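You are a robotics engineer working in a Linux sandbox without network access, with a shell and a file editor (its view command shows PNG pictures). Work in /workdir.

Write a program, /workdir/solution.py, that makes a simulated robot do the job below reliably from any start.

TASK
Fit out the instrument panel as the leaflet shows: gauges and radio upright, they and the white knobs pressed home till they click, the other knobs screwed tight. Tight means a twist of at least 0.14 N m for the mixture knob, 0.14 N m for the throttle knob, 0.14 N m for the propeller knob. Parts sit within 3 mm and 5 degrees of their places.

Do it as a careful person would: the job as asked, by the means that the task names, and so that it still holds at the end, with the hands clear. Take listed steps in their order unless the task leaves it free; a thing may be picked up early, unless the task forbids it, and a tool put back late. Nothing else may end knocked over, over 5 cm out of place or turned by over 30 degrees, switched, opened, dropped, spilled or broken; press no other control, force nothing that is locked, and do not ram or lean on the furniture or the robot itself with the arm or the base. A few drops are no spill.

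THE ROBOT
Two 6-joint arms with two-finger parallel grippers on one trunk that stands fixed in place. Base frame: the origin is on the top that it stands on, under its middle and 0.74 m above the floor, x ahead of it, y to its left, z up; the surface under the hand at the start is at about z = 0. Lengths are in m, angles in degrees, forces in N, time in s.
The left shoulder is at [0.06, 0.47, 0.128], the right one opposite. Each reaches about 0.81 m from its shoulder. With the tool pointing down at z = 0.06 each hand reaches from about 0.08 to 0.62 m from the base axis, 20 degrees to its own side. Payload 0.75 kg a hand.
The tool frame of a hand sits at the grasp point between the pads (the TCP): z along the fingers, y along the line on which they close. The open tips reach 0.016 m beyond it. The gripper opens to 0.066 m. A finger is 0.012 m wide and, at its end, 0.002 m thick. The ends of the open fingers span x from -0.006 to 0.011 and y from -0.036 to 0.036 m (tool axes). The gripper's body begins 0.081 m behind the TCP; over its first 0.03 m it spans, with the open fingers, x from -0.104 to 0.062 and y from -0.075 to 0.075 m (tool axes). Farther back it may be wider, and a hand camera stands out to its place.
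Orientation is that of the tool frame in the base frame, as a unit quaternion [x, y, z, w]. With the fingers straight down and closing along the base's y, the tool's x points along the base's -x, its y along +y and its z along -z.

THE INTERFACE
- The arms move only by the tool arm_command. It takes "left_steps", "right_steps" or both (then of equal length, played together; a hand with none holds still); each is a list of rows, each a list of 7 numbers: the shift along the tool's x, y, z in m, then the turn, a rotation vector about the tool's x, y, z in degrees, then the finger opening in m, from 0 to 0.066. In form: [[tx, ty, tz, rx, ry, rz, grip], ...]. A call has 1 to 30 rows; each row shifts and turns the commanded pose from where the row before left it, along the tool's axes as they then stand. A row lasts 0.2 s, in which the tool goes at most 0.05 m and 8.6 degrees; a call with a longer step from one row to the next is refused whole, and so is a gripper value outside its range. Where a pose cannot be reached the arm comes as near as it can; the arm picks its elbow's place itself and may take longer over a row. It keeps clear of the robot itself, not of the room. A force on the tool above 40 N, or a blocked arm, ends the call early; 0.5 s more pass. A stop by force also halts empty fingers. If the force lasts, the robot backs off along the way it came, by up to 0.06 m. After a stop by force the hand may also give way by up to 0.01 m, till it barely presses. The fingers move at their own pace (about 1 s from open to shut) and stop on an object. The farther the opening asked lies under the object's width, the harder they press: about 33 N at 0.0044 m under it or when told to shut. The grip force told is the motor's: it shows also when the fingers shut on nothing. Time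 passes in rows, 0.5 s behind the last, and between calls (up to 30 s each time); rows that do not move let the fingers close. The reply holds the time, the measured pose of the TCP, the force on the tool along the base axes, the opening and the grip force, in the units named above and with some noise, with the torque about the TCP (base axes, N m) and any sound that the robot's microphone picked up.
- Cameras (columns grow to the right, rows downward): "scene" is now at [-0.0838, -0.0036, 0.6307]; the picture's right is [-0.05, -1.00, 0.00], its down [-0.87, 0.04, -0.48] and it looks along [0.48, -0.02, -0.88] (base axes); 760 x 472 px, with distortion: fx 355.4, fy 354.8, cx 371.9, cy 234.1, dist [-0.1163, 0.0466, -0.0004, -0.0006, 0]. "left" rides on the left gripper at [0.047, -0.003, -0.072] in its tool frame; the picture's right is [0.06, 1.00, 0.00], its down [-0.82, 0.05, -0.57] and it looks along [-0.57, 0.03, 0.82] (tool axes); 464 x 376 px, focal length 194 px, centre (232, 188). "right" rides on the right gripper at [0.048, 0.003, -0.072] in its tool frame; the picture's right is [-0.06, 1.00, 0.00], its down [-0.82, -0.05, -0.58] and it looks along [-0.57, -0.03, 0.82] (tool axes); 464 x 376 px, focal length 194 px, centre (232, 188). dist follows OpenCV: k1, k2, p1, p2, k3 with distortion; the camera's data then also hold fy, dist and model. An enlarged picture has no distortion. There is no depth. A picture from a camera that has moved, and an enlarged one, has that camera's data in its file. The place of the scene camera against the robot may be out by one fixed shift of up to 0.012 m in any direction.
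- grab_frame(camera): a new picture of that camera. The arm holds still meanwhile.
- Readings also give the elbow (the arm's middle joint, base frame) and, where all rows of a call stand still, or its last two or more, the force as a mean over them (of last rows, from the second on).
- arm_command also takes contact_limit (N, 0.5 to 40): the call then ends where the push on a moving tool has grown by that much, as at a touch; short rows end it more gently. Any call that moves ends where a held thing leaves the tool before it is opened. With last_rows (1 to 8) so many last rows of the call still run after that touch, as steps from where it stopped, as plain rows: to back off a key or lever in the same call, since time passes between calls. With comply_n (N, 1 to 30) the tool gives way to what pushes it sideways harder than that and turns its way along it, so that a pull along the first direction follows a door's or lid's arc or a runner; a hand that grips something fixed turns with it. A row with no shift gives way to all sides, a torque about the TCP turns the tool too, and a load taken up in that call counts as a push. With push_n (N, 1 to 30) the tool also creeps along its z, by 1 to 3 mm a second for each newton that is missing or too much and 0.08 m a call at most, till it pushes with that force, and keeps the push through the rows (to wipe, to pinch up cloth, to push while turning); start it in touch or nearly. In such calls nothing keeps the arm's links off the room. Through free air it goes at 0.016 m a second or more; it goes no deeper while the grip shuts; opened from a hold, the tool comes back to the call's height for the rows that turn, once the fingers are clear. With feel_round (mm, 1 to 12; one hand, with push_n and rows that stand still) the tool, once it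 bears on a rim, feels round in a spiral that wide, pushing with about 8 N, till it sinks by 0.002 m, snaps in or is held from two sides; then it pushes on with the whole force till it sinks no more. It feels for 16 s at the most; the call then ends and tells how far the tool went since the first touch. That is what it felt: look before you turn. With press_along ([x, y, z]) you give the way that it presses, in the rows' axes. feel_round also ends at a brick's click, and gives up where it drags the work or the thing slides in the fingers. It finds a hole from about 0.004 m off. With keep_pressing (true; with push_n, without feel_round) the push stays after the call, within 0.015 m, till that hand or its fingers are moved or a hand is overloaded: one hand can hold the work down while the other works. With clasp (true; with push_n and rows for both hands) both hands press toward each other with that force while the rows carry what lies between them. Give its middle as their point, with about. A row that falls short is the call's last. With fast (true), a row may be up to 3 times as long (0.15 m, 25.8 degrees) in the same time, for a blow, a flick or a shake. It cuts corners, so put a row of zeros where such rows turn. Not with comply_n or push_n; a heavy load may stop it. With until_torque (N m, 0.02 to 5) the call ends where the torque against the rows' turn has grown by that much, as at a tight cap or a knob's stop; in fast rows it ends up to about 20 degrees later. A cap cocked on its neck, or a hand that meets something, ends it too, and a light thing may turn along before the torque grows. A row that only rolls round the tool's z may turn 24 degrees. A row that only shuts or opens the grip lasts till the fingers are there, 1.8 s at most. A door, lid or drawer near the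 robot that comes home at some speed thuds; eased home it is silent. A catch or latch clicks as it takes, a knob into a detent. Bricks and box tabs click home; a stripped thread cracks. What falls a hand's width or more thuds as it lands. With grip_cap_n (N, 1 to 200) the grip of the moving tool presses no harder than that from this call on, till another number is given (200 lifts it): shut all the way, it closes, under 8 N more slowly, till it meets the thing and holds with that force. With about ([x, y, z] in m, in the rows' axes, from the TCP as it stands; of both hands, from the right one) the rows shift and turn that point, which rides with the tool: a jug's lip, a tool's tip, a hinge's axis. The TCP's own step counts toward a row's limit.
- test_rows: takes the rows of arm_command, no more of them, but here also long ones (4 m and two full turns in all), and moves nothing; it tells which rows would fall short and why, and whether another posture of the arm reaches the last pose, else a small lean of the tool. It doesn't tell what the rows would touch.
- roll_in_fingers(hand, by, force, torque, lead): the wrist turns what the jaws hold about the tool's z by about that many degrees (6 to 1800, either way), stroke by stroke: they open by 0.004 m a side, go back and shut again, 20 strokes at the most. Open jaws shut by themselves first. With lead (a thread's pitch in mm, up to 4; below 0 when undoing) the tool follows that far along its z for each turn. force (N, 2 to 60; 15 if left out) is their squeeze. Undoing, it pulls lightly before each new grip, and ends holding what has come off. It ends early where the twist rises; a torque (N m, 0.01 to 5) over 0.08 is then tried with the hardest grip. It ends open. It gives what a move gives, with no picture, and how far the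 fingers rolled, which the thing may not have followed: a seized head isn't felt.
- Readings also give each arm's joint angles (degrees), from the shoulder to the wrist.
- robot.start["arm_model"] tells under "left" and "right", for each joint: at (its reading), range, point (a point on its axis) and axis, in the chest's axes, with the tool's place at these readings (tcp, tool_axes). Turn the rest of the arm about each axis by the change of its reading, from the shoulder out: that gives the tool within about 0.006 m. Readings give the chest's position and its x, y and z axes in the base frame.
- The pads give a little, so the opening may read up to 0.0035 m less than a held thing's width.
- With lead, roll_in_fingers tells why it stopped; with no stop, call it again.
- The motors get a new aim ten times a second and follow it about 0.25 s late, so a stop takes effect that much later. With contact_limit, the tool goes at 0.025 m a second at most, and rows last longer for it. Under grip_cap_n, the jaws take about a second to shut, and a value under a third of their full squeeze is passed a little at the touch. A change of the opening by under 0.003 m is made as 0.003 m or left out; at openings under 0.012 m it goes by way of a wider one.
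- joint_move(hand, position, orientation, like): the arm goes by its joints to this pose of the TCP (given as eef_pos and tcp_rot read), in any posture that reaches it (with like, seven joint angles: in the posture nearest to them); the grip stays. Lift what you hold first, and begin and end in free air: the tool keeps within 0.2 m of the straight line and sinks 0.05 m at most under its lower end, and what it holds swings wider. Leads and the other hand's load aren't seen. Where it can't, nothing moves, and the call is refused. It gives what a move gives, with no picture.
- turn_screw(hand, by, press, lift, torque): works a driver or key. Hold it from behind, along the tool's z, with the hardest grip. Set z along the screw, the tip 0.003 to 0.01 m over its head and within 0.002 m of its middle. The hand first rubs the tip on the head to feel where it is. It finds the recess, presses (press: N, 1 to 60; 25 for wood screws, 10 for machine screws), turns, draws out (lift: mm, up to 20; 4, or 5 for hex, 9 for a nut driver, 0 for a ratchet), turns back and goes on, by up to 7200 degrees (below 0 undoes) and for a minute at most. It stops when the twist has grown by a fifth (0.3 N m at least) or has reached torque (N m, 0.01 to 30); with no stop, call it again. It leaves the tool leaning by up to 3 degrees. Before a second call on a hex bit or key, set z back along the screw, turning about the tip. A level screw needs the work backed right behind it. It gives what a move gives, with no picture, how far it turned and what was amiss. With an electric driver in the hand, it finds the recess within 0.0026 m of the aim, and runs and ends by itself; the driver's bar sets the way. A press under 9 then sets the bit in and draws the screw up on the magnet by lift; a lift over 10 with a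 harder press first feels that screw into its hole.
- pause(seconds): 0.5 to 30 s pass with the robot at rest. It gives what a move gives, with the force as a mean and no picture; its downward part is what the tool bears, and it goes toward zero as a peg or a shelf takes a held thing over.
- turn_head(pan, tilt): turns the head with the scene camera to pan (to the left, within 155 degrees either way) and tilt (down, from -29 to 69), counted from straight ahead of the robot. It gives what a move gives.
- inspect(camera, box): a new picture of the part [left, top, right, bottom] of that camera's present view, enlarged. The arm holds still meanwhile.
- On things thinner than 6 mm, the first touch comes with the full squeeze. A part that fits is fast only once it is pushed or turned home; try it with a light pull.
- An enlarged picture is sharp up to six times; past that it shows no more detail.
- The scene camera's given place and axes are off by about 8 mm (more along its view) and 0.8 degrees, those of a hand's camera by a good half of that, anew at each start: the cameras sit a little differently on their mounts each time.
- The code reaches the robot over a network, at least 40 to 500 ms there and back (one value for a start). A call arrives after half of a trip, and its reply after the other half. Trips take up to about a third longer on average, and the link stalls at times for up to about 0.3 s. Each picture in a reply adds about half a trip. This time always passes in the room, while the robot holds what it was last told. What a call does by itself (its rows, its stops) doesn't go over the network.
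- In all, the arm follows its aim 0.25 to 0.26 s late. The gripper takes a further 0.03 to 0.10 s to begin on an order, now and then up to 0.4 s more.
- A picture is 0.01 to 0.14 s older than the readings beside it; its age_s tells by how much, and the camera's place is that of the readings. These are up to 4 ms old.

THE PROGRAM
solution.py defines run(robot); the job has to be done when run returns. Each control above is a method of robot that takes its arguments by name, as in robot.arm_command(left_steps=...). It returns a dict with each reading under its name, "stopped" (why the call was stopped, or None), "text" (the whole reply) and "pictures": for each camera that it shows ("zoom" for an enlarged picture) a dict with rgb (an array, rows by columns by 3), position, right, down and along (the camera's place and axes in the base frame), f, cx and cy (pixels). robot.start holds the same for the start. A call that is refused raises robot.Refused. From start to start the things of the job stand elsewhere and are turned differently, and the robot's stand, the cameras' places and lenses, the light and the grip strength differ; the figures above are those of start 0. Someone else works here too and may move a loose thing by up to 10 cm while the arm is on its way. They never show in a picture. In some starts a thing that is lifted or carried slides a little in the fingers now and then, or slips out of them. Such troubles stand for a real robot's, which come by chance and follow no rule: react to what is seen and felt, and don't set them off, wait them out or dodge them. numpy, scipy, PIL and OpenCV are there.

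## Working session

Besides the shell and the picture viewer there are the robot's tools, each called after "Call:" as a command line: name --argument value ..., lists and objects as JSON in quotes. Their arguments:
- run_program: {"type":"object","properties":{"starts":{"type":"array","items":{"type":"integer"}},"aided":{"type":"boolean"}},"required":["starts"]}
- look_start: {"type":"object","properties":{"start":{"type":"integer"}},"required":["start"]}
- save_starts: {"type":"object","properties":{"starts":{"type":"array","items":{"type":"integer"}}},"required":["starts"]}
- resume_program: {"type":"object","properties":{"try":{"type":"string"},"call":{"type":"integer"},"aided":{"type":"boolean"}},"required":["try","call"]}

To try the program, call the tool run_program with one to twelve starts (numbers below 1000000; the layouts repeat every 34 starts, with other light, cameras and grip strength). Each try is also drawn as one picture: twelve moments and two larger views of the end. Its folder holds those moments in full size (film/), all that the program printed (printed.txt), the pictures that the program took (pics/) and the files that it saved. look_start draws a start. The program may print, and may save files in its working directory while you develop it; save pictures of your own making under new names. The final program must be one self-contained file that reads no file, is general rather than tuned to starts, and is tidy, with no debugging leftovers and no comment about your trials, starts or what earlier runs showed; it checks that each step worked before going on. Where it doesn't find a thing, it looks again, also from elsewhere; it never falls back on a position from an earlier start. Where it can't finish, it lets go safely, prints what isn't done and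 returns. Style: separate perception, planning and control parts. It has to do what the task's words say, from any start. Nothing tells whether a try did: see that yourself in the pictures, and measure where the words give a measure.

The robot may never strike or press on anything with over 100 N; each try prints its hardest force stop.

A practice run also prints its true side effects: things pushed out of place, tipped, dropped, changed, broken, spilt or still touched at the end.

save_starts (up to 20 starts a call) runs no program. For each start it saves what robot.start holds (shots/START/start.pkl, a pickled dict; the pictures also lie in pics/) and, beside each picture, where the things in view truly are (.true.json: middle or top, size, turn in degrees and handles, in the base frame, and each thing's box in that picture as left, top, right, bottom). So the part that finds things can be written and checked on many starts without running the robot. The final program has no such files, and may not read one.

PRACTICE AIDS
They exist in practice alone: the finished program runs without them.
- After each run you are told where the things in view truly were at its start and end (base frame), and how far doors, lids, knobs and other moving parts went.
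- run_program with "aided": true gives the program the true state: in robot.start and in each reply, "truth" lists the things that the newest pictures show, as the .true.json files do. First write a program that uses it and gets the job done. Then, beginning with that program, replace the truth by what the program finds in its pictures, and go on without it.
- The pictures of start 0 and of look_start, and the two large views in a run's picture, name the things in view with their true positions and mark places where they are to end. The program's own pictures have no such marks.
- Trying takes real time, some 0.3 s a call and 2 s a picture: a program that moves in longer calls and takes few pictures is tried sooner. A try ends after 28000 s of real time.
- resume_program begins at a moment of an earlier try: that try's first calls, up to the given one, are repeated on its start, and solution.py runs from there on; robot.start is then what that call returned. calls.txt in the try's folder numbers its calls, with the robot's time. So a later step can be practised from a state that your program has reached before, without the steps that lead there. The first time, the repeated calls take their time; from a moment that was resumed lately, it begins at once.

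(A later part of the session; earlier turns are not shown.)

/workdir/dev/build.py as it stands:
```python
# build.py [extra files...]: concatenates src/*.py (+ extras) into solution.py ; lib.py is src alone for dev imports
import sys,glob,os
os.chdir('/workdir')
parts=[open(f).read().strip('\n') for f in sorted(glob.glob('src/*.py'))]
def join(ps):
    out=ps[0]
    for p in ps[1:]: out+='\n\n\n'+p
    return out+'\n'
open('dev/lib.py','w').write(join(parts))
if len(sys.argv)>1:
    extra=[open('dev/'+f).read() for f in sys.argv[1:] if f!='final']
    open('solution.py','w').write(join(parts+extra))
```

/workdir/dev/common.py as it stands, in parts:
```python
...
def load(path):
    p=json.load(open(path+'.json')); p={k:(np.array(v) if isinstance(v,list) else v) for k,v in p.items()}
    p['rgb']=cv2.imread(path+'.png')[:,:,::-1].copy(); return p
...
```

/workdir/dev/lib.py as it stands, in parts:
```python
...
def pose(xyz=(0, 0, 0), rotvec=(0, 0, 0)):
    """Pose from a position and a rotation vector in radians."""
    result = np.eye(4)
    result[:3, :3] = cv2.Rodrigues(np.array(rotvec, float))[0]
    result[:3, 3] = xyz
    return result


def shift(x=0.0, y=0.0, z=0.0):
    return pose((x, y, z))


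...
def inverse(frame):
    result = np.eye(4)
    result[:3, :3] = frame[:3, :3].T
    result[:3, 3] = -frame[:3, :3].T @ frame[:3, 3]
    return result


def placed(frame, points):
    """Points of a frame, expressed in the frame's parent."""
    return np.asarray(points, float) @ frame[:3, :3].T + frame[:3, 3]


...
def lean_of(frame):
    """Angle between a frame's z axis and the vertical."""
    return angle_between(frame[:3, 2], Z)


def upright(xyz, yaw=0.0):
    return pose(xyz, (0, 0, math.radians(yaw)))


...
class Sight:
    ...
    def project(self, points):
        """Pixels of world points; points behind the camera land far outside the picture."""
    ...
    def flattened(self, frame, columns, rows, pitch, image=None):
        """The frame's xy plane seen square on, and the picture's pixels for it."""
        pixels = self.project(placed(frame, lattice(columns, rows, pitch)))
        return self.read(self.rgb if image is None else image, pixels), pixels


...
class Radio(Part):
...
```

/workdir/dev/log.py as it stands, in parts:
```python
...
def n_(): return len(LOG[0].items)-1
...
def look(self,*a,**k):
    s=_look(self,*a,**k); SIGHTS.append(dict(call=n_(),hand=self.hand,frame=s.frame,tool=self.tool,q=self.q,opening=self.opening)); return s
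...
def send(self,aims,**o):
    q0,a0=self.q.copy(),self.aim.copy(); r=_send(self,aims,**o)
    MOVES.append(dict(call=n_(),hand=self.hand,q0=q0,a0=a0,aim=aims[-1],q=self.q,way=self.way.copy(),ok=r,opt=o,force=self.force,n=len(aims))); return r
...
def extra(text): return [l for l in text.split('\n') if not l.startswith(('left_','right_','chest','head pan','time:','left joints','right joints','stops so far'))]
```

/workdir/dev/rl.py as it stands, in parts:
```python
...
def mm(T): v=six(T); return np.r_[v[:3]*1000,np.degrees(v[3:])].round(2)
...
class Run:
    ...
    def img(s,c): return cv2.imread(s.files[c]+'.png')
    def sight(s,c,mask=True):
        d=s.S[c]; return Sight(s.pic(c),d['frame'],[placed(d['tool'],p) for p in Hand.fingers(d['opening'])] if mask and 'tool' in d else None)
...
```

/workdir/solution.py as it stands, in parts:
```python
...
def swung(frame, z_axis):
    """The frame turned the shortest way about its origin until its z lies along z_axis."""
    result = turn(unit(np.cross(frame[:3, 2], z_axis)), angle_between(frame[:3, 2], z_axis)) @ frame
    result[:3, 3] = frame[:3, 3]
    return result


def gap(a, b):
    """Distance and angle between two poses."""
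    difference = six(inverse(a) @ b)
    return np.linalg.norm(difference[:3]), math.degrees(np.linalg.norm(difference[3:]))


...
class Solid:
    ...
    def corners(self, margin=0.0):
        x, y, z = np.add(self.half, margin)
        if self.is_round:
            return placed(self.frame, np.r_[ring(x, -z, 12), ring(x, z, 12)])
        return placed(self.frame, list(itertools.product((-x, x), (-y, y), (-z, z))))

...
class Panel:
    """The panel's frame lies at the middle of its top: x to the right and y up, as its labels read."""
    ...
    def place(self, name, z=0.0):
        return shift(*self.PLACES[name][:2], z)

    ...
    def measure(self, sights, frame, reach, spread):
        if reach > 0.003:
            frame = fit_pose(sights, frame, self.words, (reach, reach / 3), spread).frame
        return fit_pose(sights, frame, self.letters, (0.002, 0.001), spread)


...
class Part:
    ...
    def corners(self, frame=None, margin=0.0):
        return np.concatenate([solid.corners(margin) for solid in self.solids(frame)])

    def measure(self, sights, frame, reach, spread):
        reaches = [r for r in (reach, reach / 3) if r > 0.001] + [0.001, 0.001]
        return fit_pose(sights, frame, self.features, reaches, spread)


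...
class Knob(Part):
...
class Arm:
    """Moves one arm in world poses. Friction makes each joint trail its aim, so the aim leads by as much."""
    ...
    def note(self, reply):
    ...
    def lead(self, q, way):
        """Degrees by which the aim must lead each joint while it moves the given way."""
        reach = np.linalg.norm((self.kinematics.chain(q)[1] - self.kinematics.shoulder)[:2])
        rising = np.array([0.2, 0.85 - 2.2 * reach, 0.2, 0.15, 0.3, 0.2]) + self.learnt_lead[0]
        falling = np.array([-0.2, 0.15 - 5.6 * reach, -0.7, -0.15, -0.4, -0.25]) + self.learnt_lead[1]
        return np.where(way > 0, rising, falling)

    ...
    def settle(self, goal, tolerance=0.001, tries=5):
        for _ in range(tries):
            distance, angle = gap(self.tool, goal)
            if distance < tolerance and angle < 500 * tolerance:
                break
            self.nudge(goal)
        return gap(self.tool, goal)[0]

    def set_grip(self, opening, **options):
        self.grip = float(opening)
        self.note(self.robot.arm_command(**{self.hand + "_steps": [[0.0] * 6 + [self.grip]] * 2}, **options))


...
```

View /workdir/tmp/m.png

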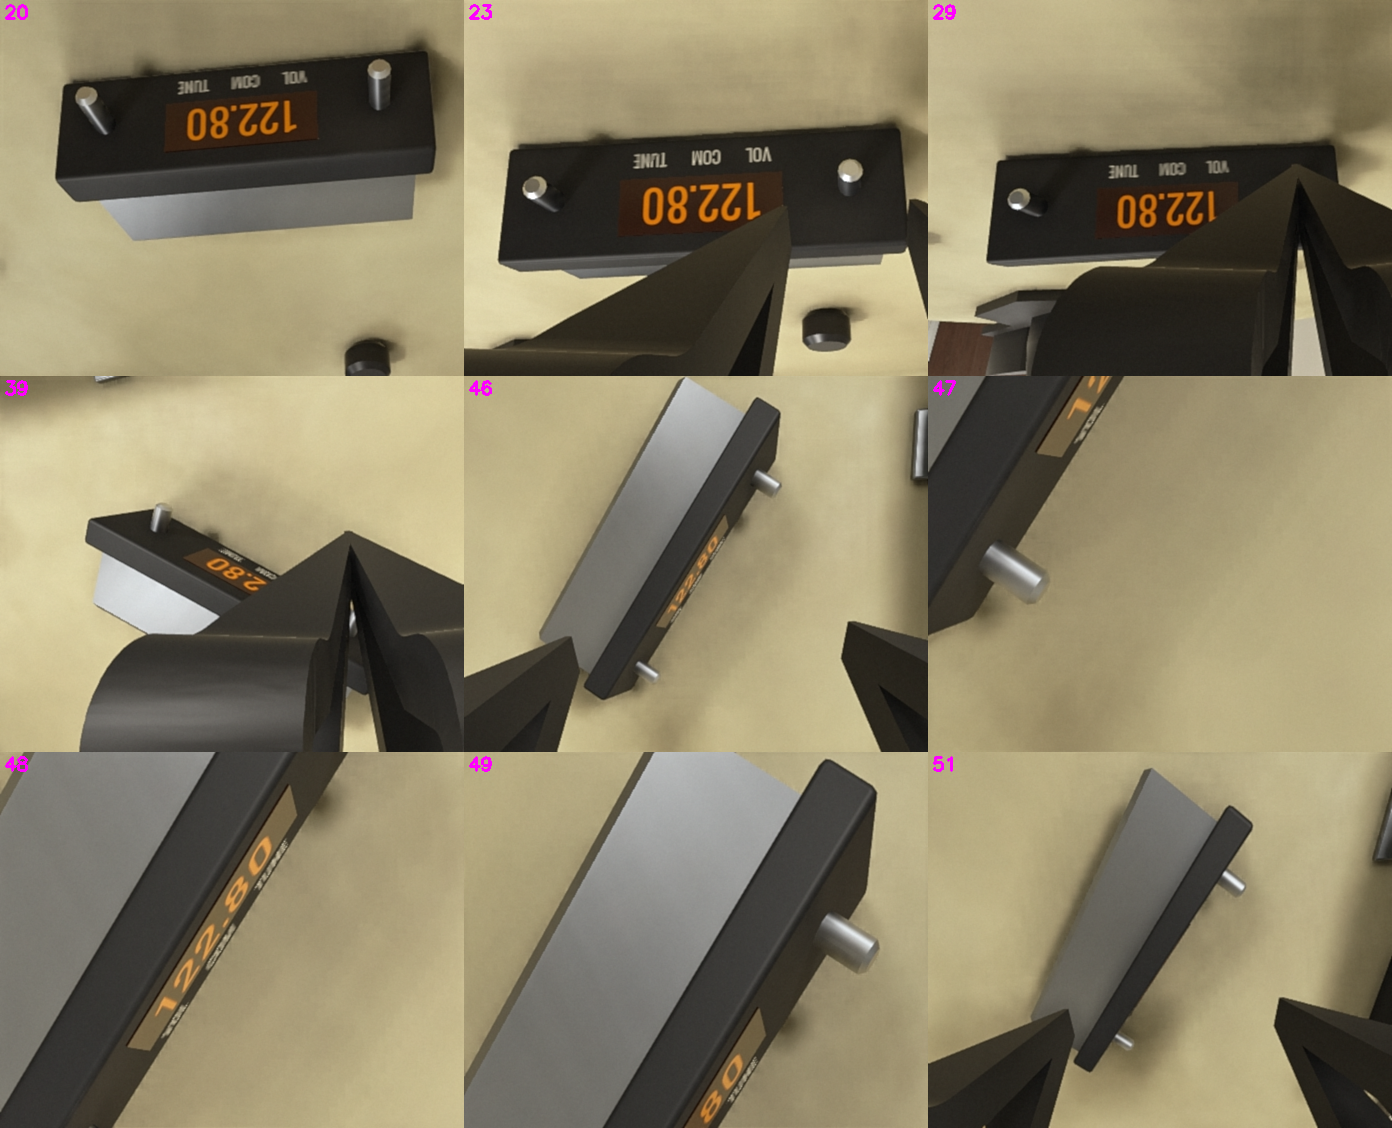

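```bash
cd /workdir/dev; cat > t_radio.py <<'E'
from rl import *
R=Run('011')
def tri(obs):
    S={c:R.sight(c) for c in obs}
    r=least_squares(lambda p:np.concatenate([S[c].project(p)-np.array(u) for c,u in obs.items()]),[0.35,-0.3,0.02]); return r.x,np.abs(r.fun).max()
A,e=tri({20:(379,70),23:(386,170),46:(191,300),47:(110,211),51:(201,292)}); print('VOL tip',A*1000,e)
B,e=tri({20:(86,97),23:(71,188),29:(91,199),39:(162,131),46:(313,112),49:(404,205),51:(313,137)}); print('TUNE tip',B*1000,e, np.linalg.norm(A-B))
for n,o in dict(a={20:(379,70),23:(386,170)},b={46:(191,300),47:(110,211),51:(201,292)},c={20:(86,97),23:(71,188),29:(91,199)},d={39:(162,131),46:(313,112),49:(404,205),51:(313,137)}).items(): print(n,tri(o))
T=R.S[29]['tool']; print('tip in tool',placed(inverse(T),A)*1000, 'fingertip world',placed(T,(0.003,0,0.016))*1000)
print([t for t in R.L[0][2]['truth'] if 'radio' in t['name']])
E
python3 t_radio.py
```

```text
VOL tip [ 389.0125 -337.7984   12.3619] 8.117666440028927
TUNE tip [ 322.373  -289.4405   16.5926] 9.464375274807765 0.08244519636002387
a (array([ 0.3925, -0.3335,  0.0184]), np.float64(0.05926343780095067))
b (array([ 0.3873, -0.3372,  0.0185]), np.float64(1.146256647917994))
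c (array([ 0.3283, -0.2879,  0.0204]), np.float64(2.450923287204148))
d (array([ 0.3227, -0.2901,  0.0195]), np.float64(1.5283602202536883))
tip in tool [ 3.5719  1.8618 24.3042] fingertip world [ 389.3918 -333.236    19.5587]
[{'name': 'radio module', 'centre': [0.331, -0.331, 0.016], 'size': [0.11, 0.034, 0.046], 'yaw': 145.0, 'tilt': 80, 'foot_top_z': [-0.004, 0.037]}, {'name': 'radio knob', 'centre': [0.108, -0.123, 0.007], 'size': [0.019, 0.018, 0.014], 'yaw': -165.0, 'tilt': 0, 'foot_top_z': [0.0, 0.015]}, {'name': 'radio knob', 'centre': [0.439, -0.18, 0.007], 'size': [0.019, 0.018, 0.014], 'yaw': -163.0, 'tilt': 0, 'foot_top_z': [0.0, 0.015]}]
```

```bash
cd /workdir/dev; cat > t_radio2.py <<'E'
from rl import *
R=Run('011')
ims=[cv2.resize(R.img(c),None,fx=3,fy=3,interpolation=cv2.INTER_CUBIC) for c in (20,23)]
a=np.vstack([ims[0][100:800],ims[1][330:880]]); a=np.clip(255*(a/255.)**0.6,0,255).astype(np.uint8)
cv2.imwrite('../tmp/m.png',a)
E
python3 t_radio2.py
```

```text
(no output)
```

View /workdir/tmp/m.png

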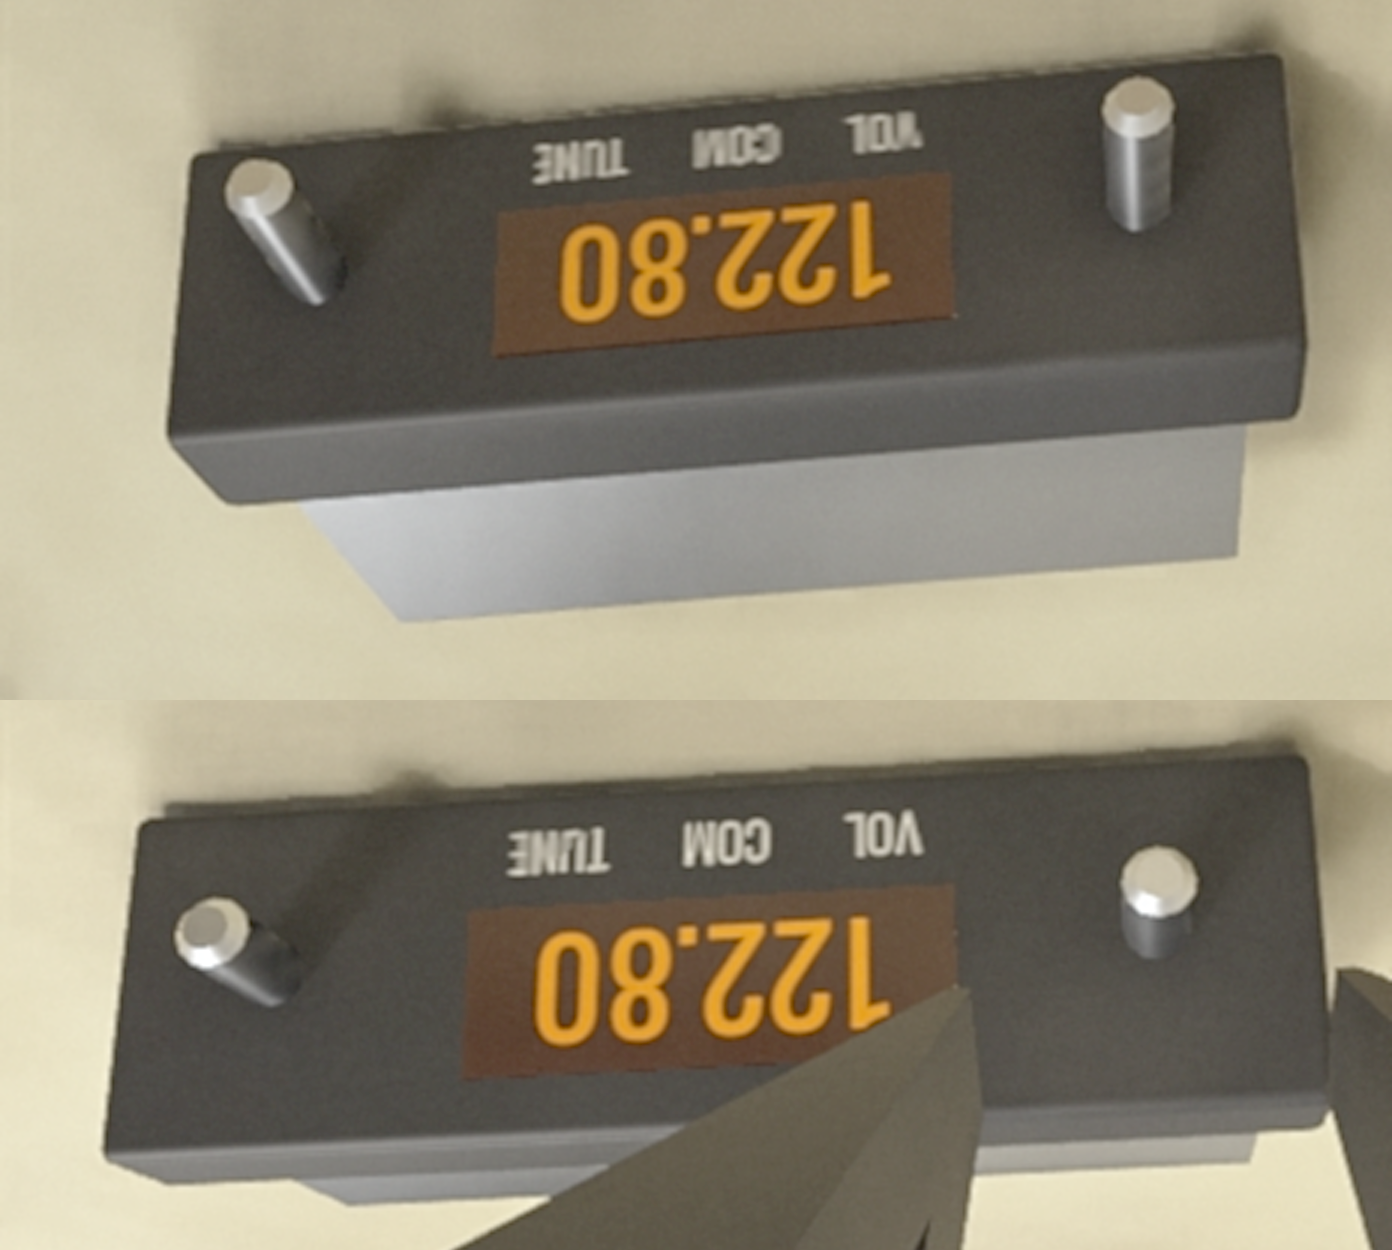

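```bash
cd /workdir/dev; cat > t_radio2.py <<'E'
from rl import *
R=Run('011')
names='d b cw cd H sx sy L dw dy0 dy1 dz'.split(); p0=np.array([34,8,100,26,34,39,0,12,44,-6,9,0.3])
def pts(p):
    d,b,cw,cd,H,sx,sy,L,dw,y0,y1,dz=p; w=110
    return np.array([(w/2,-d/2,0),(-w/2,-d/2,0),(-w/2,d/2,0),(w/2,d/2,0),(w/2,d/2,-b),(-w/2,d/2,-b),(cw/2,cd/2,-H),(-cw/2,cd/2,-H),(sx,sy,L),(-sx,sy,L),(dw/2,y0,dz),(-dw/2,y0,dz),(dw/2,y1,dz),(-dw/2,y1,dz),(sx,sy,0),(-sx,sy,0)])/1000
o1=np.array([(191,152),(1282,54),(1308,341),(166,440),(229,507),(1298,418),(402,623),(1239,555),(256,186),(1139,101),(499,213),(951,171),(494,356),(956,316),(316,275),(1138,205)])+(0,100)
o2=np.array([(139,820),(1308,755),(1331,1090),(102,1156),(165,1185),(1322,1124),(350,1206),(1251,1161),(206,931),(1160,877),(471,911),(954,883),(461,1082)])+(0,-370)
o1=(o1+.5)/3-.5;o2=(o2+.5)/3-.5
S1,S2=R.sight(20),R.sight(23)
F0=upright((0.331+0.0136,-0.331,0),145)@shift(0,-0.011)@Radio.LYING
def res(v):
    P=pts(v[:12]); A=F0@pose(v[12:15],v[15:18]); B=A@pose(v[18:21],v[21:24])
    return np.r_[(S1.project(placed(A,P))-o1).ravel(),(S2.project(placed(B,P[:13]))-o2).ravel(),(v[:12]-p0)/np.array([2,2,.1,.1,3,3,3,3,5,5,5,.3])*0.3,v[18:21]/0.002,v[21:24]/0.005]
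r=least_squares(res,np.r_[p0,np.zeros(12)],x_scale=np.r_[np.ones(12),[.001]*12]); v=r.x
print(dict(zip(names,v[:12].round(2))),np.abs(r.fun).max()); A=F0@pose(v[12:15],v[15:18]); B=A@pose(v[18:21],v[21:24])
print(mm(inverse(F0)@A),mm(inverse(A)@B),'world',A[:3,3]*1000,'tilt',lean_of(A),'x axis',A[:3,0])
T=R.S[29]['tool']; print('fingertip in radio',placed(inverse(B)@T,(0.003,0,0.016))*1000)
flat,_=S1.flattened(A,330*3,102*3,1/9000); flat2,_=S2.flattened(B,330*3,102*3,1/9000)
cv2.imwrite('../tmp/m.png',np.vstack([flat,flat2])[...,::-1]); pickle.dump((A,B,flat,flat2),open('../tmp/radio.pkl','wb'))
E
python3 t_radio2.py
```

```text
{'d': np.float64(32.83), 'b': np.float64(9.3), 'cw': np.float64(100.38), 'cd': np.float64(26.06), 'H': np.float64(33.49), 'sx': np.float64(40.5), 'sy': np.float64(-0.16), 'L': np.float64(9.86), 'dw': np.float64(44.52), 'dy0': np.float64(-5.13), 'dy1': np.float64(11.25), 'dz': np.float64(0.71)} 1.3738487642693826
[-0.45 -3.05  3.79  0.55  0.49  0.18] [ 0.06  0.65 -0.23  0.01  0.06  0.07] world [ 353.7223 -318.7502   15.6541] tilt 80.55314253171733 x axis [-0.8243  0.5662  0.0016]
fingertip in radio [-37.6647   1.9518   8.9764][ WARN:0@0.373] global loadsave.cpp:1063 imwrite_ Unsupported depth image for selected encoder is fallbacked to CV_8U.
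```

View /workdir/tmp/m.png

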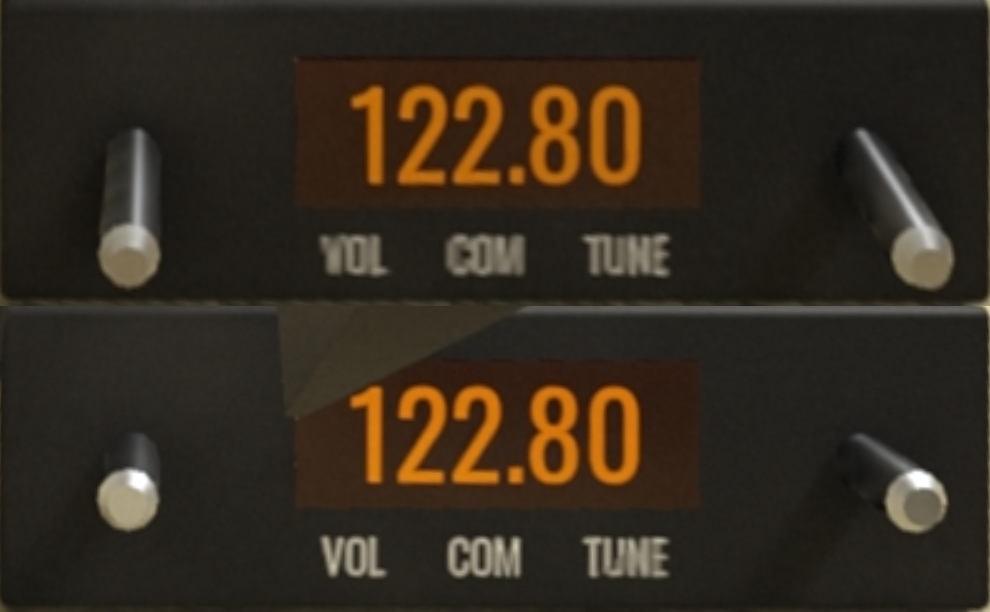

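```bash
cd /workdir/dev; python3 rl.py 011 130 133 141 142 145 147 149 151 153 155 157 160; python3 - <<'E'
from rl import *
R=Run('011')
for c in (143,144,146,148,150,152): n,k,d=R.L[c]; print(c,n,{a:b for a,b in k.items() if 'steps' not in a},round(d['real']),{a:b for a,b in d.items() if not a.startswith(('left','chest','head','pictures','text','truth'))}); 
print(R.L[146][2]['text'])
E
cat ../runs/011_start0/calls.txt | sed -n 143,158p | cut -c1-200; ls ../runs/011_start0
```

```text
143 arm_command {} 1 {'stopped': None, 'time': 175.6, 'right_eef_pos': [0.2947, -0.1806, 0.1081], 'right_tcp_rot': [0.296, 0.953, -0.035, -0.047], 'right_wrist_force': [0.3, 1.6, 19.9], 'right_wrist_torque': [-0.48, 0.17, 0.01], 'right_grip_width': 0.0267, 'right_grasp_force': 32.9, 'right_joint angles': [49.1, 10.3, 0.0, 100.4, 3.6, 75.2, 82.5], 'right_elbow': [0.133, -0.385, 0.4129], "right joints allow a turn about the tool's z of": [90.0, -250.0], 'stops so far': '2, the hardest at 40 N', 'real': 0.8199985027313232}
144 arm_command {} 1 {'stopped': None, 'time': 176.8, 'right_eef_pos': [0.2965, -0.179, 0.1051], 'right_tcp_rot': [0.296, 0.954, -0.03, -0.047], 'right_wrist_force': [4.7, 4.3, 16.3], 'right_wrist_torque': [-0.3, 0.12, -0.03], 'right_grip_width': 0.0264, 'right_grasp_force': 32.5, 'right_joint angles': [49.0, 10.6, 0.0, 100.7, 3.7, 74.1, 82.4], 'right_elbow': [0.134, -0.3839, 0.4118], "right joints allow a turn about the tool's z of": [90.0, -250.0], 'stops so far': '2, the hardest at 40 N', 'real': 0.9537124633789062}
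146 roll_in_fingers {'hand': 'right', 'by': 360, 'lead': 1.0, 'torque': 0.2} 37 {'stopped': None, 'time': 238.5, 'right_eef_pos': [0.299, -0.1787, 0.1069], 'right_tcp_rot': [0.777, 0.627, -0.053, -0.022], 'right_wrist_force': [2.9, 2.4, 2.3], 'right_mean force': [1.8, 2.0, 2.06], 'right_wrist_torque': [-0.23, 0.33, 0.07], 'right_grip_width': 0.062, 'right_grasp_force': 0.1, 'right_joint angles': [48.7, 10.9, 0.0, 99.9, 3.7, 74.8, 149.8], 'right_elbow': [0.1361, -0.3841, 0.4111], 'stops so far': '2, the hardest at 40 N', 'fingers rolled': 292.0, 'strokes': 7, 'real': 37.37210297584534}
148 roll_in_fingers {'hand': 'right', 'by': 360, 'lead': 1.0, 'torque': 0.2} 40 {'stopped': None, 'time': 314.3, 'right_eef_pos': [0.2956, -0.1812, 0.0876], 'right_tcp_rot': [0.898, 0.435, -0.062, -0.022], 'right_wrist_force': [-0.9, -1.1, 2.8], 'right_mean force': [1.55, 2.52, 4.56], 'right_wrist_torque': [-0.12, -0.07, -0.01], 'right_grip_width': 0.0657, 'right_grasp_force': 0.1, 'right_joint angles': [48.1, 11.6, 0.0, 102.9, 5.3, 71.2, 174.4], 'right_elbow': [0.1391, -0.3822, 0.41], 'stops so far': '2, the hardest at 40 N', 'fingers rolled': 233.0, 'strokes': 4, 'real': 40.02597165107727}
150 roll_in_fingers {'hand': 'right', 'by': 360, 'lead': 1.0, 'torque': 0.2} 22 {'stopped': 'the arm has no room for the strokes', 'time': 352.5, 'right_eef_pos': [0.2978, -0.1821, 0.0894], 'right_tcp_rot': [0.67, 0.739, -0.051, -0.048], 'right_wrist_force': [8.9, 9.4, 0.0], 'right_wrist_torque': [0.04, -0.26, 0.1], 'right_grip_width': 0.0261, 'right_grasp_force': 16.5, 'right_joint angles': [47.5, 11.7, 0.0, 102.4, 5.8, 71.8, 129.8], 'right_elbow': [0.14, -0.3818, 0.41], 'stops so far': '2, the hardest at 40 N', 'fingers rolled': 20.0, 'strokes': 3, 'real': 21.51163148880005}
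152 roll_in_fingers {'hand': 'right', 'by': 360, 'lead': 1.0, 'torque': 0.2} 28 {'stopped': 'the arm has no room for the strokes', 'time': 399.7, 'right_eef_pos': [0.2966, -0.1812, 0.0916], 'right_tcp_rot': [0.876, 0.478, -0.066, -0.031], 'right_wrist_force': [-0.4, 1.5, -0.3], 'right_mean force': [0.7, 1.71, 0.23], 'right_wrist_torque': [-0.05, 0.1, 0.04], 'right_grip_width': 0.0261, 'right_grasp_force': 33.2, 'right_joint angles': [47.6, 11.6, 0.0, 102.1, 6.0, 72.3, 168.3], 'right_elbow': [0.14, -0.3818, 0.41], 'stops so far': '2, the hardest at 40 N', 'fingers rolled': 70.0, 'strokes': 4, 'real': 28.472452878952026}
time: 238.5
left_eef_pos: [0.2653, 0.4996, 0.3009]
left_tcp_rot: [0.0, 1.0, -0.003, -0.001]
left_wrist_force: [0.7, 0.7, -0.2]
left_mean force: [0.37, -0.12, -0.25]
left_wrist_torque: [0.03, 0.01, 0.03]
left_grip_width: 0.066
left_grasp_force: 0.1
left_joint angles: [-8.4, -26.8, 0.0, 101.7, 0.2, 105.3, -8.4]
left_elbow: [-0.0211, 0.458, 0.423]
right_eef_pos: [0.299, -0.1787, 0.1069]
right_tcp_rot: [0.777, 0.627, -0.053, -0.022]
right_wrist_force: [2.9, 2.4, 2.3]
right_mean force: [1.8, 2.0, 2.06]
right_wrist_torque: [-0.23, 0.33, 0.07]
right_grip_width: 0.062
right_grasp_force: 0.1
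right_joint angles: [48.7, 10.9, 0.0, 99.9, 3.7, 74.8, 149.8]
right_elbow: [0.1361, -0.3841, 0.4111]
chest position: [0.0001, 0.0, 0.128]
chest axes: [[1.0, 0.0, 0.0], [0.0, 1.0, 0.0], [0.0, 0.0, 1.0]]
head pan, tilt: [-10.0, 54.9]
stops so far: 2, the hardest at 40 N
fingers rolled: 292.0
strokes: 7
143 175.6 s arm_command
144 176.8 s arm_command
145 177.1 s inspect
146 238.5 s roll_in_fingers
147 238.7 s inspect
148 314.3 s roll_in_fingers
149 314.5 s inspect
150 352.5 s roll_in_fingers
151 352.8 s inspect
152 399.7 s roll_in_fingers
153 399.9 s inspect
154 428.6 s roll_in_fingers
155 428.9 s inspect
156 493.2 s roll_in_fingers
157 493.5 s inspect
158 495.0 s arm_command
calls.txt
film
film.png
log.pkl
moves.pkl
pics
printed.txt
sights.pkl
solution.py
```

View /workdir/tmp/m.png

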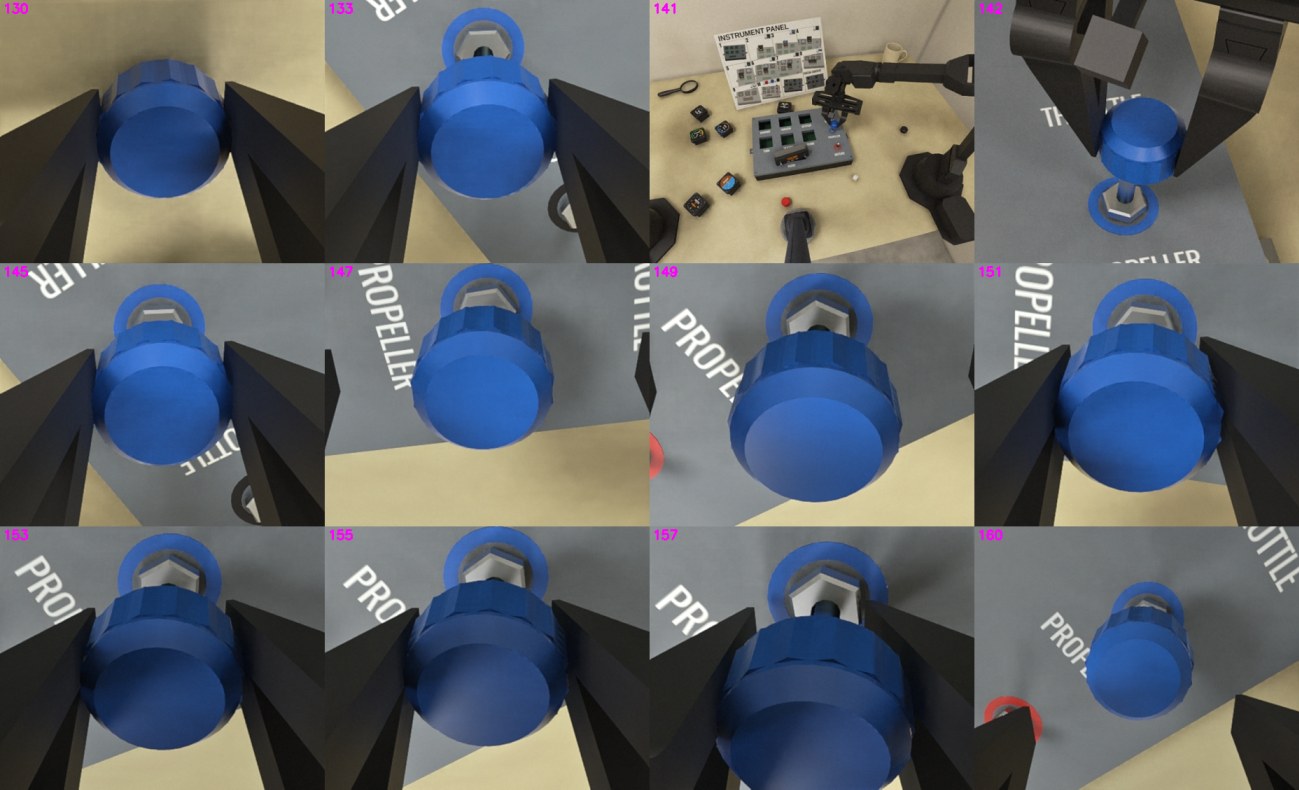

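```bash
cd /workdir/dev; python3 - <<'E'
from rl import *
R=Run('011')
for c in range(128,165):
    n,k,d=R.L[c]
    for t in d.get('truth',[]) or []:
        if 'propeller' in t['name']: print(c,n,t)
print({t['name'] for t in R.L[-1][2]['truth']})
print([ (t['name'],{k:v for k,v in t.items() if k not in('name',)}) for t in R.L[0][2]['truth'] if 'knob' in t['name']])
E
cat ../start0/pics/000_scene.json | head -30; ls ../runs/004_start0/pics | head -50
```

```text
128 arm_command {'name': 'propeller knob', 'centre': [0.183, -0.279, 0.01], 'size': [0.028, 0.027, 0.02], 'yaw': -37.0, 'tilt': 0, 'foot_top_z': [0.0, 0.02]}
129 arm_command {'name': 'propeller knob', 'centre': [0.183, -0.279, 0.01], 'size': [0.028, 0.027, 0.02], 'yaw': -37.0, 'tilt': 0, 'foot_top_z': [0.0, 0.02]}
130 inspect {'name': 'propeller knob', 'centre': [0.183, -0.279, 0.01], 'size': [0.028, 0.027, 0.02], 'yaw': -37.0, 'tilt': 0, 'foot_top_z': [0.0, 0.02]}
131 arm_command {'name': 'propeller knob', 'centre': [0.181, -0.28, 0.068], 'size': [0.028, 0.027, 0.02], 'yaw': -37.0, 'tilt': 0, 'foot_top_z': [0.058, 0.077]}
132 arm_command {'name': 'propeller knob', 'centre': [0.293, -0.173, 0.104], 'size': [0.028, 0.027, 0.02], 'yaw': -126.0, 'tilt': 3, 'foot_top_z': [0.094, 0.115]}
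133 inspect {'name': 'propeller knob', 'centre': [0.293, -0.173, 0.104], 'size': [0.028, 0.027, 0.02], 'yaw': -126.0, 'tilt': 2, 'foot_top_z': [0.093, 0.114]}
134 grab_frame {'name': 'propeller knob', 'centre': [0.293, -0.173, 0.104], 'size': [0.028, 0.027, 0.02], 'yaw': -126.0, 'tilt': 2, 'foot_top_z': [0.093, 0.114]}
135 arm_command {'name': 'propeller knob', 'centre': [0.292, -0.172, 0.093], 'size': [0.028, 0.027, 0.02], 'yaw': -126.0, 'tilt': 3, 'foot_top_z': [0.083, 0.104]}
136 arm_command {'name': 'propeller knob', 'centre': [0.292, -0.173, 0.095], 'size': [0.028, 0.027, 0.02], 'yaw': -127.0, 'tilt': 3, 'foot_top_z': [0.085, 0.106]}
137 arm_command {'name': 'propeller knob', 'centre': [0.294, -0.171, 0.098], 'size': [0.028, 0.027, 0.02], 'yaw': -127.0, 'tilt': 3, 'foot_top_z': [0.087, 0.108]}
138 arm_command {'name': 'propeller knob', 'centre': [0.293, -0.171, 0.096], 'size': [0.028, 0.027, 0.02], 'yaw': -127.0, 'tilt': 3, 'foot_top_z': [0.086, 0.107]}
139 arm_command {'name': 'propeller knob', 'centre': [0.292, -0.173, 0.093], 'size': [0.028, 0.027, 0.02], 'yaw': -127.0, 'tilt': 3, 'foot_top_z': [0.083, 0.104]}
140 turn_head {'name': 'propeller knob', 'centre': [0.292, -0.174, 0.093], 'size': [0.028, 0.027, 0.02], 'yaw': -127.0, 'tilt': 3, 'foot_top_z': [0.082, 0.104]}
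141 grab_frame {'name': 'propeller knob', 'centre': [0.292, -0.174, 0.093], 'size': [0.028, 0.027, 0.02], 'yaw': -127.0, 'tilt': 3, 'foot_top_z': [0.082, 0.104]}
142 inspect {'name': 'propeller knob', 'centre': [0.292, -0.174, 0.093], 'size': [0.028, 0.027, 0.02], 'yaw': -127.0, 'tilt': 3, 'foot_top_z': [0.082, 0.104]}
143 arm_command {'name': 'propeller knob', 'centre': [0.292, -0.174, 0.093], 'size': [0.028, 0.027, 0.02], 'yaw': -127.0, 'tilt': 3, 'foot_top_z': [0.082, 0.104]}
144 arm_command {'name': 'propeller knob', 'centre': [0.294, -0.172, 0.09], 'size': [0.028, 0.027, 0.02], 'yaw': -130.0, 'tilt': 0, 'foot_top_z': [0.08, 0.1]}
145 inspect {'name': 'propeller knob', 'centre': [0.294, -0.172, 0.09], 'size': [0.028, 0.027, 0.02], 'yaw': -130.0, 'tilt': 0, 'foot_top_z': [0.08, 0.1]}
146 roll_in_fingers {'name': 'propeller knob', 'centre': [0.294, -0.172, 0.089], 'size': [0.028, 0.027, 0.02], 'yaw': -63.0, 'tilt': 0, 'foot_top_z': [0.079, 0.099]}
147 inspect {'name': 'propeller knob', 'centre': [0.294, -0.172, 0.089], 'size': [0.028, 0.027, 0.02], 'yaw': -63.0, 'tilt': 0, 'foot_top_z': [0.079, 0.099]}
148 roll_in_fingers {'name': 'propeller knob', 'centre': [0.294, -0.172, 0.088], 'size': [0.028, 0.027, 0.02], 'yaw': 66.0, 'tilt': 0, 'foot_top_z': [0.079, 0.098]}
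149 inspect {'name': 'propeller knob', 'centre': [0.294, -0.172, 0.088], 'size': [0.028, 0.027, 0.02], 'yaw': 66.0, 'tilt': 0, 'foot_top_z': [0.079, 0.098]}
150 roll_in_fingers {'name': 'propeller knob', 'centre': [0.294, -0.172, 0.088], 'size': [0.028, 0.027, 0.02], 'yaw': 44.0, 'tilt': 0, 'foot_top_z': [0.079, 0.098]}
151 inspect {'name': 'propeller knob', 'centre': [0.294, -0.172, 0.088], 'size': [0.028, 0.027, 0.02], 'yaw': 44.0, 'tilt': 0, 'foot_top_z': [0.079, 0.098]}
152 roll_in_fingers {'name': 'propeller knob', 'centre': [0.294, -0.172, 0.088], 'size': [0.028, 0.027, 0.02], 'yaw': -39.0, 'tilt': 0, 'foot_top_z': [0.078, 0.098]}
153 inspect {'name': 'propeller knob', 'centre': [0.294, -0.172, 0.088], 'size': [0.028, 0.027, 0.02], 'yaw': -39.0, 'tilt': 0, 'foot_top_z': [0.078, 0.098]}
154 roll_in_fingers {'name': 'propeller knob', 'centre': [0.294, -0.172, 0.088], 'size': [0.028, 0.027, 0.02], 'yaw': -41.0, 'tilt': 0, 'foot_top_z': [0.078, 0.098]}
155 inspect {'name': 'propeller knob', 'centre': [0.294, -0.172, 0.088], 'size': [0.028, 0.027, 0.02], 'yaw': -41.0, 'tilt': 0, 'foot_top_z': [0.078, 0.098]}
156 roll_in_fingers {'name': 'propeller knob', 'centre': [0.294, -0.172, 0.088], 'size': [0.028, 0.027, 0.02], 'yaw': -49.0, 'tilt': 0, 'foot_top_z': [0.078, 0.098]}
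157 inspect {'name': 'propeller knob', 'centre': [0.294, -0.172, 0.088], 'size': [0.028, 0.027, 0.02], 'yaw': -49.0, 'tilt': 0, 'foot_top_z': [0.078, 0.098]}
158 arm_command {'name': 'propeller knob', 'centre': [0.294, -0.172, 0.088], 'size': [0.028, 0.027, 0.02], 'yaw': -49.0, 'tilt': 0, 'foot_top_z': [0.078, 0.098]}
159 joint_move {'name': 'propeller knob', 'centre': [0.294, -0.172, 0.088], 'size': [0.028, 0.027, 0.02], 'yaw': -49.0, 'tilt': 0, 'foot_top_z': [0.078, 0.098]}
160 inspect {'name': 'propeller knob', 'centre': [0.294, -0.172, 0.088], 'size': [0.028, 0.027, 0.02], 'yaw': -49.0, 'tilt': 0, 'foot_top_z': [0.078, 0.098]}
161 arm_command {'name': 'propeller knob', 'centre': [0.294, -0.172, 0.088], 'size': [0.028, 0.027, 0.02], 'yaw': -49.0, 'tilt': 0, 'foot_top_z': [0.078, 0.098]}
162 turn_head {'name': 'propeller knob', 'centre': [0.294, -0.172, 0.088], 'size': [0.028, 0.027, 0.02], 'yaw': -49.0, 'tilt': 0, 'foot_top_z': [0.078, 0.098]}
163 grab_frame {'name': 'propeller knob', 'centre': [0.294, -0.172, 0.088], 'size': [0.028, 0.027, 0.02], 'yaw': -49.0, 'tilt': 0, 'foot_top_z': [0.078, 0.098]}
164 inspect {'name': 'propeller knob', 'centre': [0.294, -0.172, 0.088], 'size': [0.028, 0.027, 0.02], 'yaw': -49.0, 'tilt': 0, 'foot_top_z': [0.078, 0.098]}
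{'heading gauge', 'radio knob', 'mixture knob', 'propeller knob', 'climb gauge', 'throttle knob', 'airspeed gauge', 'horizon gauge', 'altitude gauge', 'radio module', 'turn gauge'}
[('radio knob', {'centre': [0.108, -0.123, 0.007], 'size': [0.019, 0.018, 0.014], 'yaw': -165.0, 'tilt': 0, 'foot_top_z': [0.0, 0.015]}), ('radio knob', {'centre': [0.439, -0.18, 0.007], 'size': [0.019, 0.018, 0.014], 'yaw': -163.0, 'tilt': 0, 'foot_top_z': [0.0, 0.015]}), ('mixture knob', {'centre': [0.083, 0.027, 0.01], 'size': [0.028, 0.027, 0.02], 'yaw': 112.0, 'tilt': 0, 'foot_top_z': [0.0, 0.02]}), ('throttle knob', {'centre': [0.272, -0.465, 0.01], 'size': [0.028, 0.027, 0.02], 'yaw': 157.0, 'tilt': 0, 'foot_top_z': [0.0, 0.02]}), ('propeller knob', {'centre': [0.183, -0.279, 0.01], 'size': [0.028, 0.027, 0.02], 'yaw': -37.0, 'tilt': 0, 'foot_top_z': [0.0, 0.02]})]
{"position": [-0.0838, -0.0036, 0.6307], "right": [-0.0476, -0.9989, 0.0], "down": [-0.8743, 0.0416, -0.4836], "along": [0.483, -0.023, -0.8753], "f": 355.4, "cx": 371.9, "cy": 234.1, "fy": 354.8, "dist": [-0.1163, 0.0466, -0.0004, -0.0006, 0], "model": "radial", "age_s": 0.039}000_left.json
000_left.png
000_right.json
000_right.png
000_scene.json
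000_scene.png
003_scene.json
003_scene.png
004_zoom.json
004_zoom.png
005_zoom.json
005_zoom.png
006_zoom.json
006_zoom.png
007_zoom.json
007_zoom.png
008_zoom.json
008_zoom.png
010_zoom.json
010_zoom.png
```

```bash
cd /workdir/dev; python3 - <<'E'
from rl import *
import base64,zlib
R=Run('011'); M=pickle.load(open(R.dir+'/moves.pkl','rb')); m=[m for m in M if m['call']==144][0]
st=dict(R.L[0][2]); st.pop('truth'); print(st['arm_model']['right']['range'])
code='''
START=%r
AIM=np.array(%r)
class Fake:
    def __init__(s,R): s.R=R; s.start=START
    def __getattr__(s,n): return getattr(s.R,n)
def main(R):
    for p in START['pictures'].values(): p['rgb']=np.zeros((376,464,3))
    arm=Arm(Fake(R),'right'); arm.note(R.start); arm.aim=AIM; arm.grip=0.0
    arm.calibration.errors=np.r_[[0.7,0.51,-0.53,-0.79,-2.86,-4.16],np.array([5.63,0.07,-0.24,-5.55,-1.69,-3.95])/1000,np.radians([-0.12,0.01,-0.1])]
    P=Panel(); P.frame=upright((0.30407,-0.04718,0.051),-89.63); top=P.frame@P.place('propeller',P.SHAFT_TOP); k=Knob('p','blue')
    def tell(tag):
        t=R.truth['propeller knob']; d=R.items[-1][2]
        print(tag,n_(),'tw %%.1f lag %%.1f'%%(arm.q[5],arm.aim[5]-arm.q[5]),'yaw',t['yaw'],t['foot_top_z'],'T',d['right_wrist_torque'][2],'w',arm.opening,d['right_grasp_force'],'tool',mm(inverse(top)@arm.tool)[:3],round(180-lean_of(arm.tool),1),extra(arm.text))
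    def twist(to,step=23.5,**o):
        by=arm.kinematics.sense*(to-arm.aim[5]); n=1+int(abs(by)/step)
        arm.note(R.arm_command(right_steps=[[0,0,0,0,0,by/n,arm.grip]]*n,**o)); arm.aim=arm.aim.copy(); arm.aim[5]=to
        if arm.stopped: arm.aim=arm.q.copy()
    S=arm.kinematics.sense; print('sense',S)
    arm.send([arm.q+arm.lead(arm.q,arm.way)*0.5]); tell('relaxed')
    H=0.020-0.0015
    for i in range(12):
        twist(S*160,until_torque=0.12); tell('stroke')
        if arm.stopped: break
        arm.set_grip(0.038); twist(-S*160); 
        z=arm.look(k.corners(top@shift(z=H),0.008)); f=k.measure([z],top@shift(z=H),0.003,[.001,.001,.003,.1,.1,.01]); print('   knob',f.agreeing,f.in_view,mm(inverse(top)@f.frame)[:3]); H-=0.0009
        goal=swung(arm.tool,-Z); goal[:3,3]=placed(top,(0,0,H-0.012+0.016)); 
        if gap(goal,arm.tool)[0]>0.0015: arm.settle(goal,0.001,2)
        arm.set_grip(0,grip_cap_n=15)
    arm.set_grip(0.038); twist(-S*60); arm.set_grip(0,grip_cap_n=200); tell('regrip')
    for i in range(14):
        twist(arm.aim[5]+S*(1 if i<8 else 3)); tell('step')
    arm.set_grip(0.038); tell('open')
''' % (st,m['aim'].tolist())
open('exp8.py','w').write(code)
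E
python3 build.py log.py exp8.py; grep -c array ../solution.py; python3 -m py_compile ../solution.py
```

```text
[[-175.0, 175.0], [-104.0, 70.0], [0.0, 0.0], [2.0, 178.0], [-175.0, 175.0], [-105.0, 126.0], [-175.0, 175.0]]
38
```

Call:
resume_program --try "011_start0" --call 145 --aided true

```text
start 0: the program crashed; ended at 177 s after 0 calls; force stops 2, the hardest at 40 N; side effects: dash propeller is still touched; picture: runs/012_start0/film.png
truly, at the start (base frame, m): airspeed gauge middle [0.383, 0.33, 0.017], turned 105.0 degrees; horizon gauge middle [0.166, 0.201, 0.023], turned 134.0 degrees; altitude gauge middle [0.496, 0.338, 0.02], turned -138.0 degrees; turn gauge middle [0.454, -0.014, 0.018], turned 75.0 degrees; heading gauge middle [0.114, 0.301, 0.021], turned 45.0 degrees; climb gauge middle [0.399, 0.232, 0.015], turned 34.0 degrees; radio module middle [0.331, -0.331, 0.016], turned 145.0 degrees; radio knob middle [0.108, -0.123, 0.007], turned -165.0 degrees; radio knob middle [0.439, -0.18, 0.007], turned -163.0 degrees; mixture knob middle [0.083, 0.027, 0.01], turned 112.0 degrees; throttle knob middle [0.272, -0.465, 0.01], turned 157.0 degrees; propeller knob middle [0.183, -0.279, 0.01], turned -37.0 degrees; leaflet middle [0.625, -0.008, 0.133], turned -83.0 degrees
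truly, at the end (base frame, m): airspeed gauge middle [0.383, 0.33, 0.017], turned 105.0 degrees; horizon gauge middle [0.166, 0.201, 0.023], turned 134.0 degrees; altitude gauge middle [0.496, 0.338, 0.02], turned -138.0 degrees; turn gauge middle [0.454, -0.014, 0.018], turned 75.0 degrees; heading gauge middle [0.114, 0.301, 0.021], turned 45.0 degrees; climb gauge middle [0.399, 0.232, 0.015], turned 34.0 degrees; radio module middle [0.214, -0.013, 0.068], turned -81.0 degrees; radio knob middle [0.122, -0.212, 0.009], turned 133.0 degrees; radio knob middle [0.439, -0.18, 0.007], turned -163.0 degrees; mixture knob middle [0.083, 0.027, 0.01], turned 112.0 degrees; throttle knob middle [0.272, -0.465, 0.01], turned 157.0 degrees; propeller knob middle [0.294, -0.172, 0.09], turned -130.0 degrees; leaflet middle [0.625, -0.008, 0.133], turned -83.0 degrees
09], [-0.0073, 0.009, -0.9999]]}, 'right': {'at': [50.8, 11.41, 0.0, 71.69, 0.08, 97.65, 50.61], 'range': [[-175.0, 175.0], [-104.0, 70.0], [0.0, 0.0], [2.0, 178.0], [-175.0, 175.0], [-105.0, 126.0], [-175.0, 175.0]], 'point': [[0.06, -0.47, -0.048], [0.06, -0.47, 0.0], [0.06, -0.47, 0.0], [0.1344, -0.3788, 0.2823], [0.2599, -0.2249, 0.3063], [0.3226, -0.1479, 0.3184], [0.3216, -0.1489, 0.2136]], 'axis': [[0.0, 0.0, 1.0], [-0.775, 0.632, 0.0], [0.0, 0.0, 0.0], [-0.775, 0.632, 0.0], [0.6274, 0.7694, 0.1201], [-0.7751, 0.6319, 0.0014], [-0.0094, -0.0093, -0.9999]], 'slides': [False, False, False, False, False, False, False], 'tcp': [0.3208, -0.1498, 0.1186], 'tool_axes': [[-1.0, -0.0028, 0.0086], [-0.0029, 1.0, -0.0092], [-0.0086, -0.0093, -0.9999]]}}}
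                                                                                                                                                                                                                                                                                                                                                                                                                                                                                                                                                                                                                                                                                                                                                                                                                                                                                                                                                                                                                                                                                                                                                                                                                                                                                                                                                                                                                                                                                                                                                                                                                                                                                                                           ^^^^^
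NameError: name 'array' is not defined. Did you forget to import 'array'?
```

```bash
cd /workdir/dev; sed -i '1s/^/array=np.array/' exp8.py; head -c 100 exp8.py; python3 build.py log.py exp8.py; python3 -c "
import importlib.util as u; s=u.spec_from_file_location('s','/workdir/solution.py'); m=u.module_from_spec(s); s.loader.exec_module(m); print('ok')"
```

```text
array=np.array
START={'stopped': None, 'text': 'time: 0.0\nleft_eef_pos: [0.3198, 0.1528, 0.2465]\nlok
```

Call:
resume_program --try "011_start0" --call 145 --aided true

```text
start 0: the program crashed; ended at 177 s after 0 calls; force stops 0; side effects: dash propeller is still touched; picture: runs/013_start0/film.png
truly, at the start (base frame, m): airspeed gauge middle [0.383, 0.33, 0.017], turned 105.0 degrees; horizon gauge middle [0.166, 0.201, 0.023], turned 134.0 degrees; altitude gauge middle [0.496, 0.338, 0.02], turned -138.0 degrees; turn gauge middle [0.454, -0.014, 0.018], turned 75.0 degrees; heading gauge middle [0.114, 0.301, 0.021], turned 45.0 degrees; climb gauge middle [0.399, 0.232, 0.015], turned 34.0 degrees; radio module middle [0.331, -0.331, 0.016], turned 145.0 degrees; radio knob middle [0.108, -0.123, 0.007], turned -165.0 degrees; radio knob middle [0.439, -0.18, 0.007], turned -163.0 degrees; mixture knob middle [0.083, 0.027, 0.01], turned 112.0 degrees; throttle knob middle [0.272, -0.465, 0.01], turned 157.0 degrees; propeller knob middle [0.183, -0.279, 0.01], turned -37.0 degrees; leaflet middle [0.625, -0.008, 0.133], turned -83.0 degrees
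truly, at the end (base frame, m): airspeed gauge middle [0.383, 0.33, 0.017], turned 105.0 degrees; horizon gauge middle [0.166, 0.201, 0.023], turned 134.0 degrees; altitude gauge middle [0.496, 0.338, 0.02], turned -138.0 degrees; turn gauge middle [0.454, -0.014, 0.018], turned 75.0 degrees; heading gauge middle [0.114, 0.301, 0.021], turned 45.0 degrees; climb gauge middle [0.399, 0.232, 0.015], turned 34.0 degrees; radio module middle [0.214, -0.013, 0.068], turned -81.0 degrees; radio knob middle [0.122, -0.212, 0.009], turned 133.0 degrees; mixture knob middle [0.083, 0.027, 0.01], turned 112.0 degrees; throttle knob middle [0.272, -0.465, 0.01], turned 157.0 degrees; propeller knob middle [0.294, -0.172, 0.09], turned -130.0 degrees; leaflet middle [0.625, -0.008, 0.133], turned -83.0 degrees
Traceback (most recent call last):
KeyError: 'run'
```

```bash
cd /workdir/dev; python3 build.py log.py expbase.py exp8.py; grep -n "^def run" ../solution.py
```

```text
1170:def run(robot):
```

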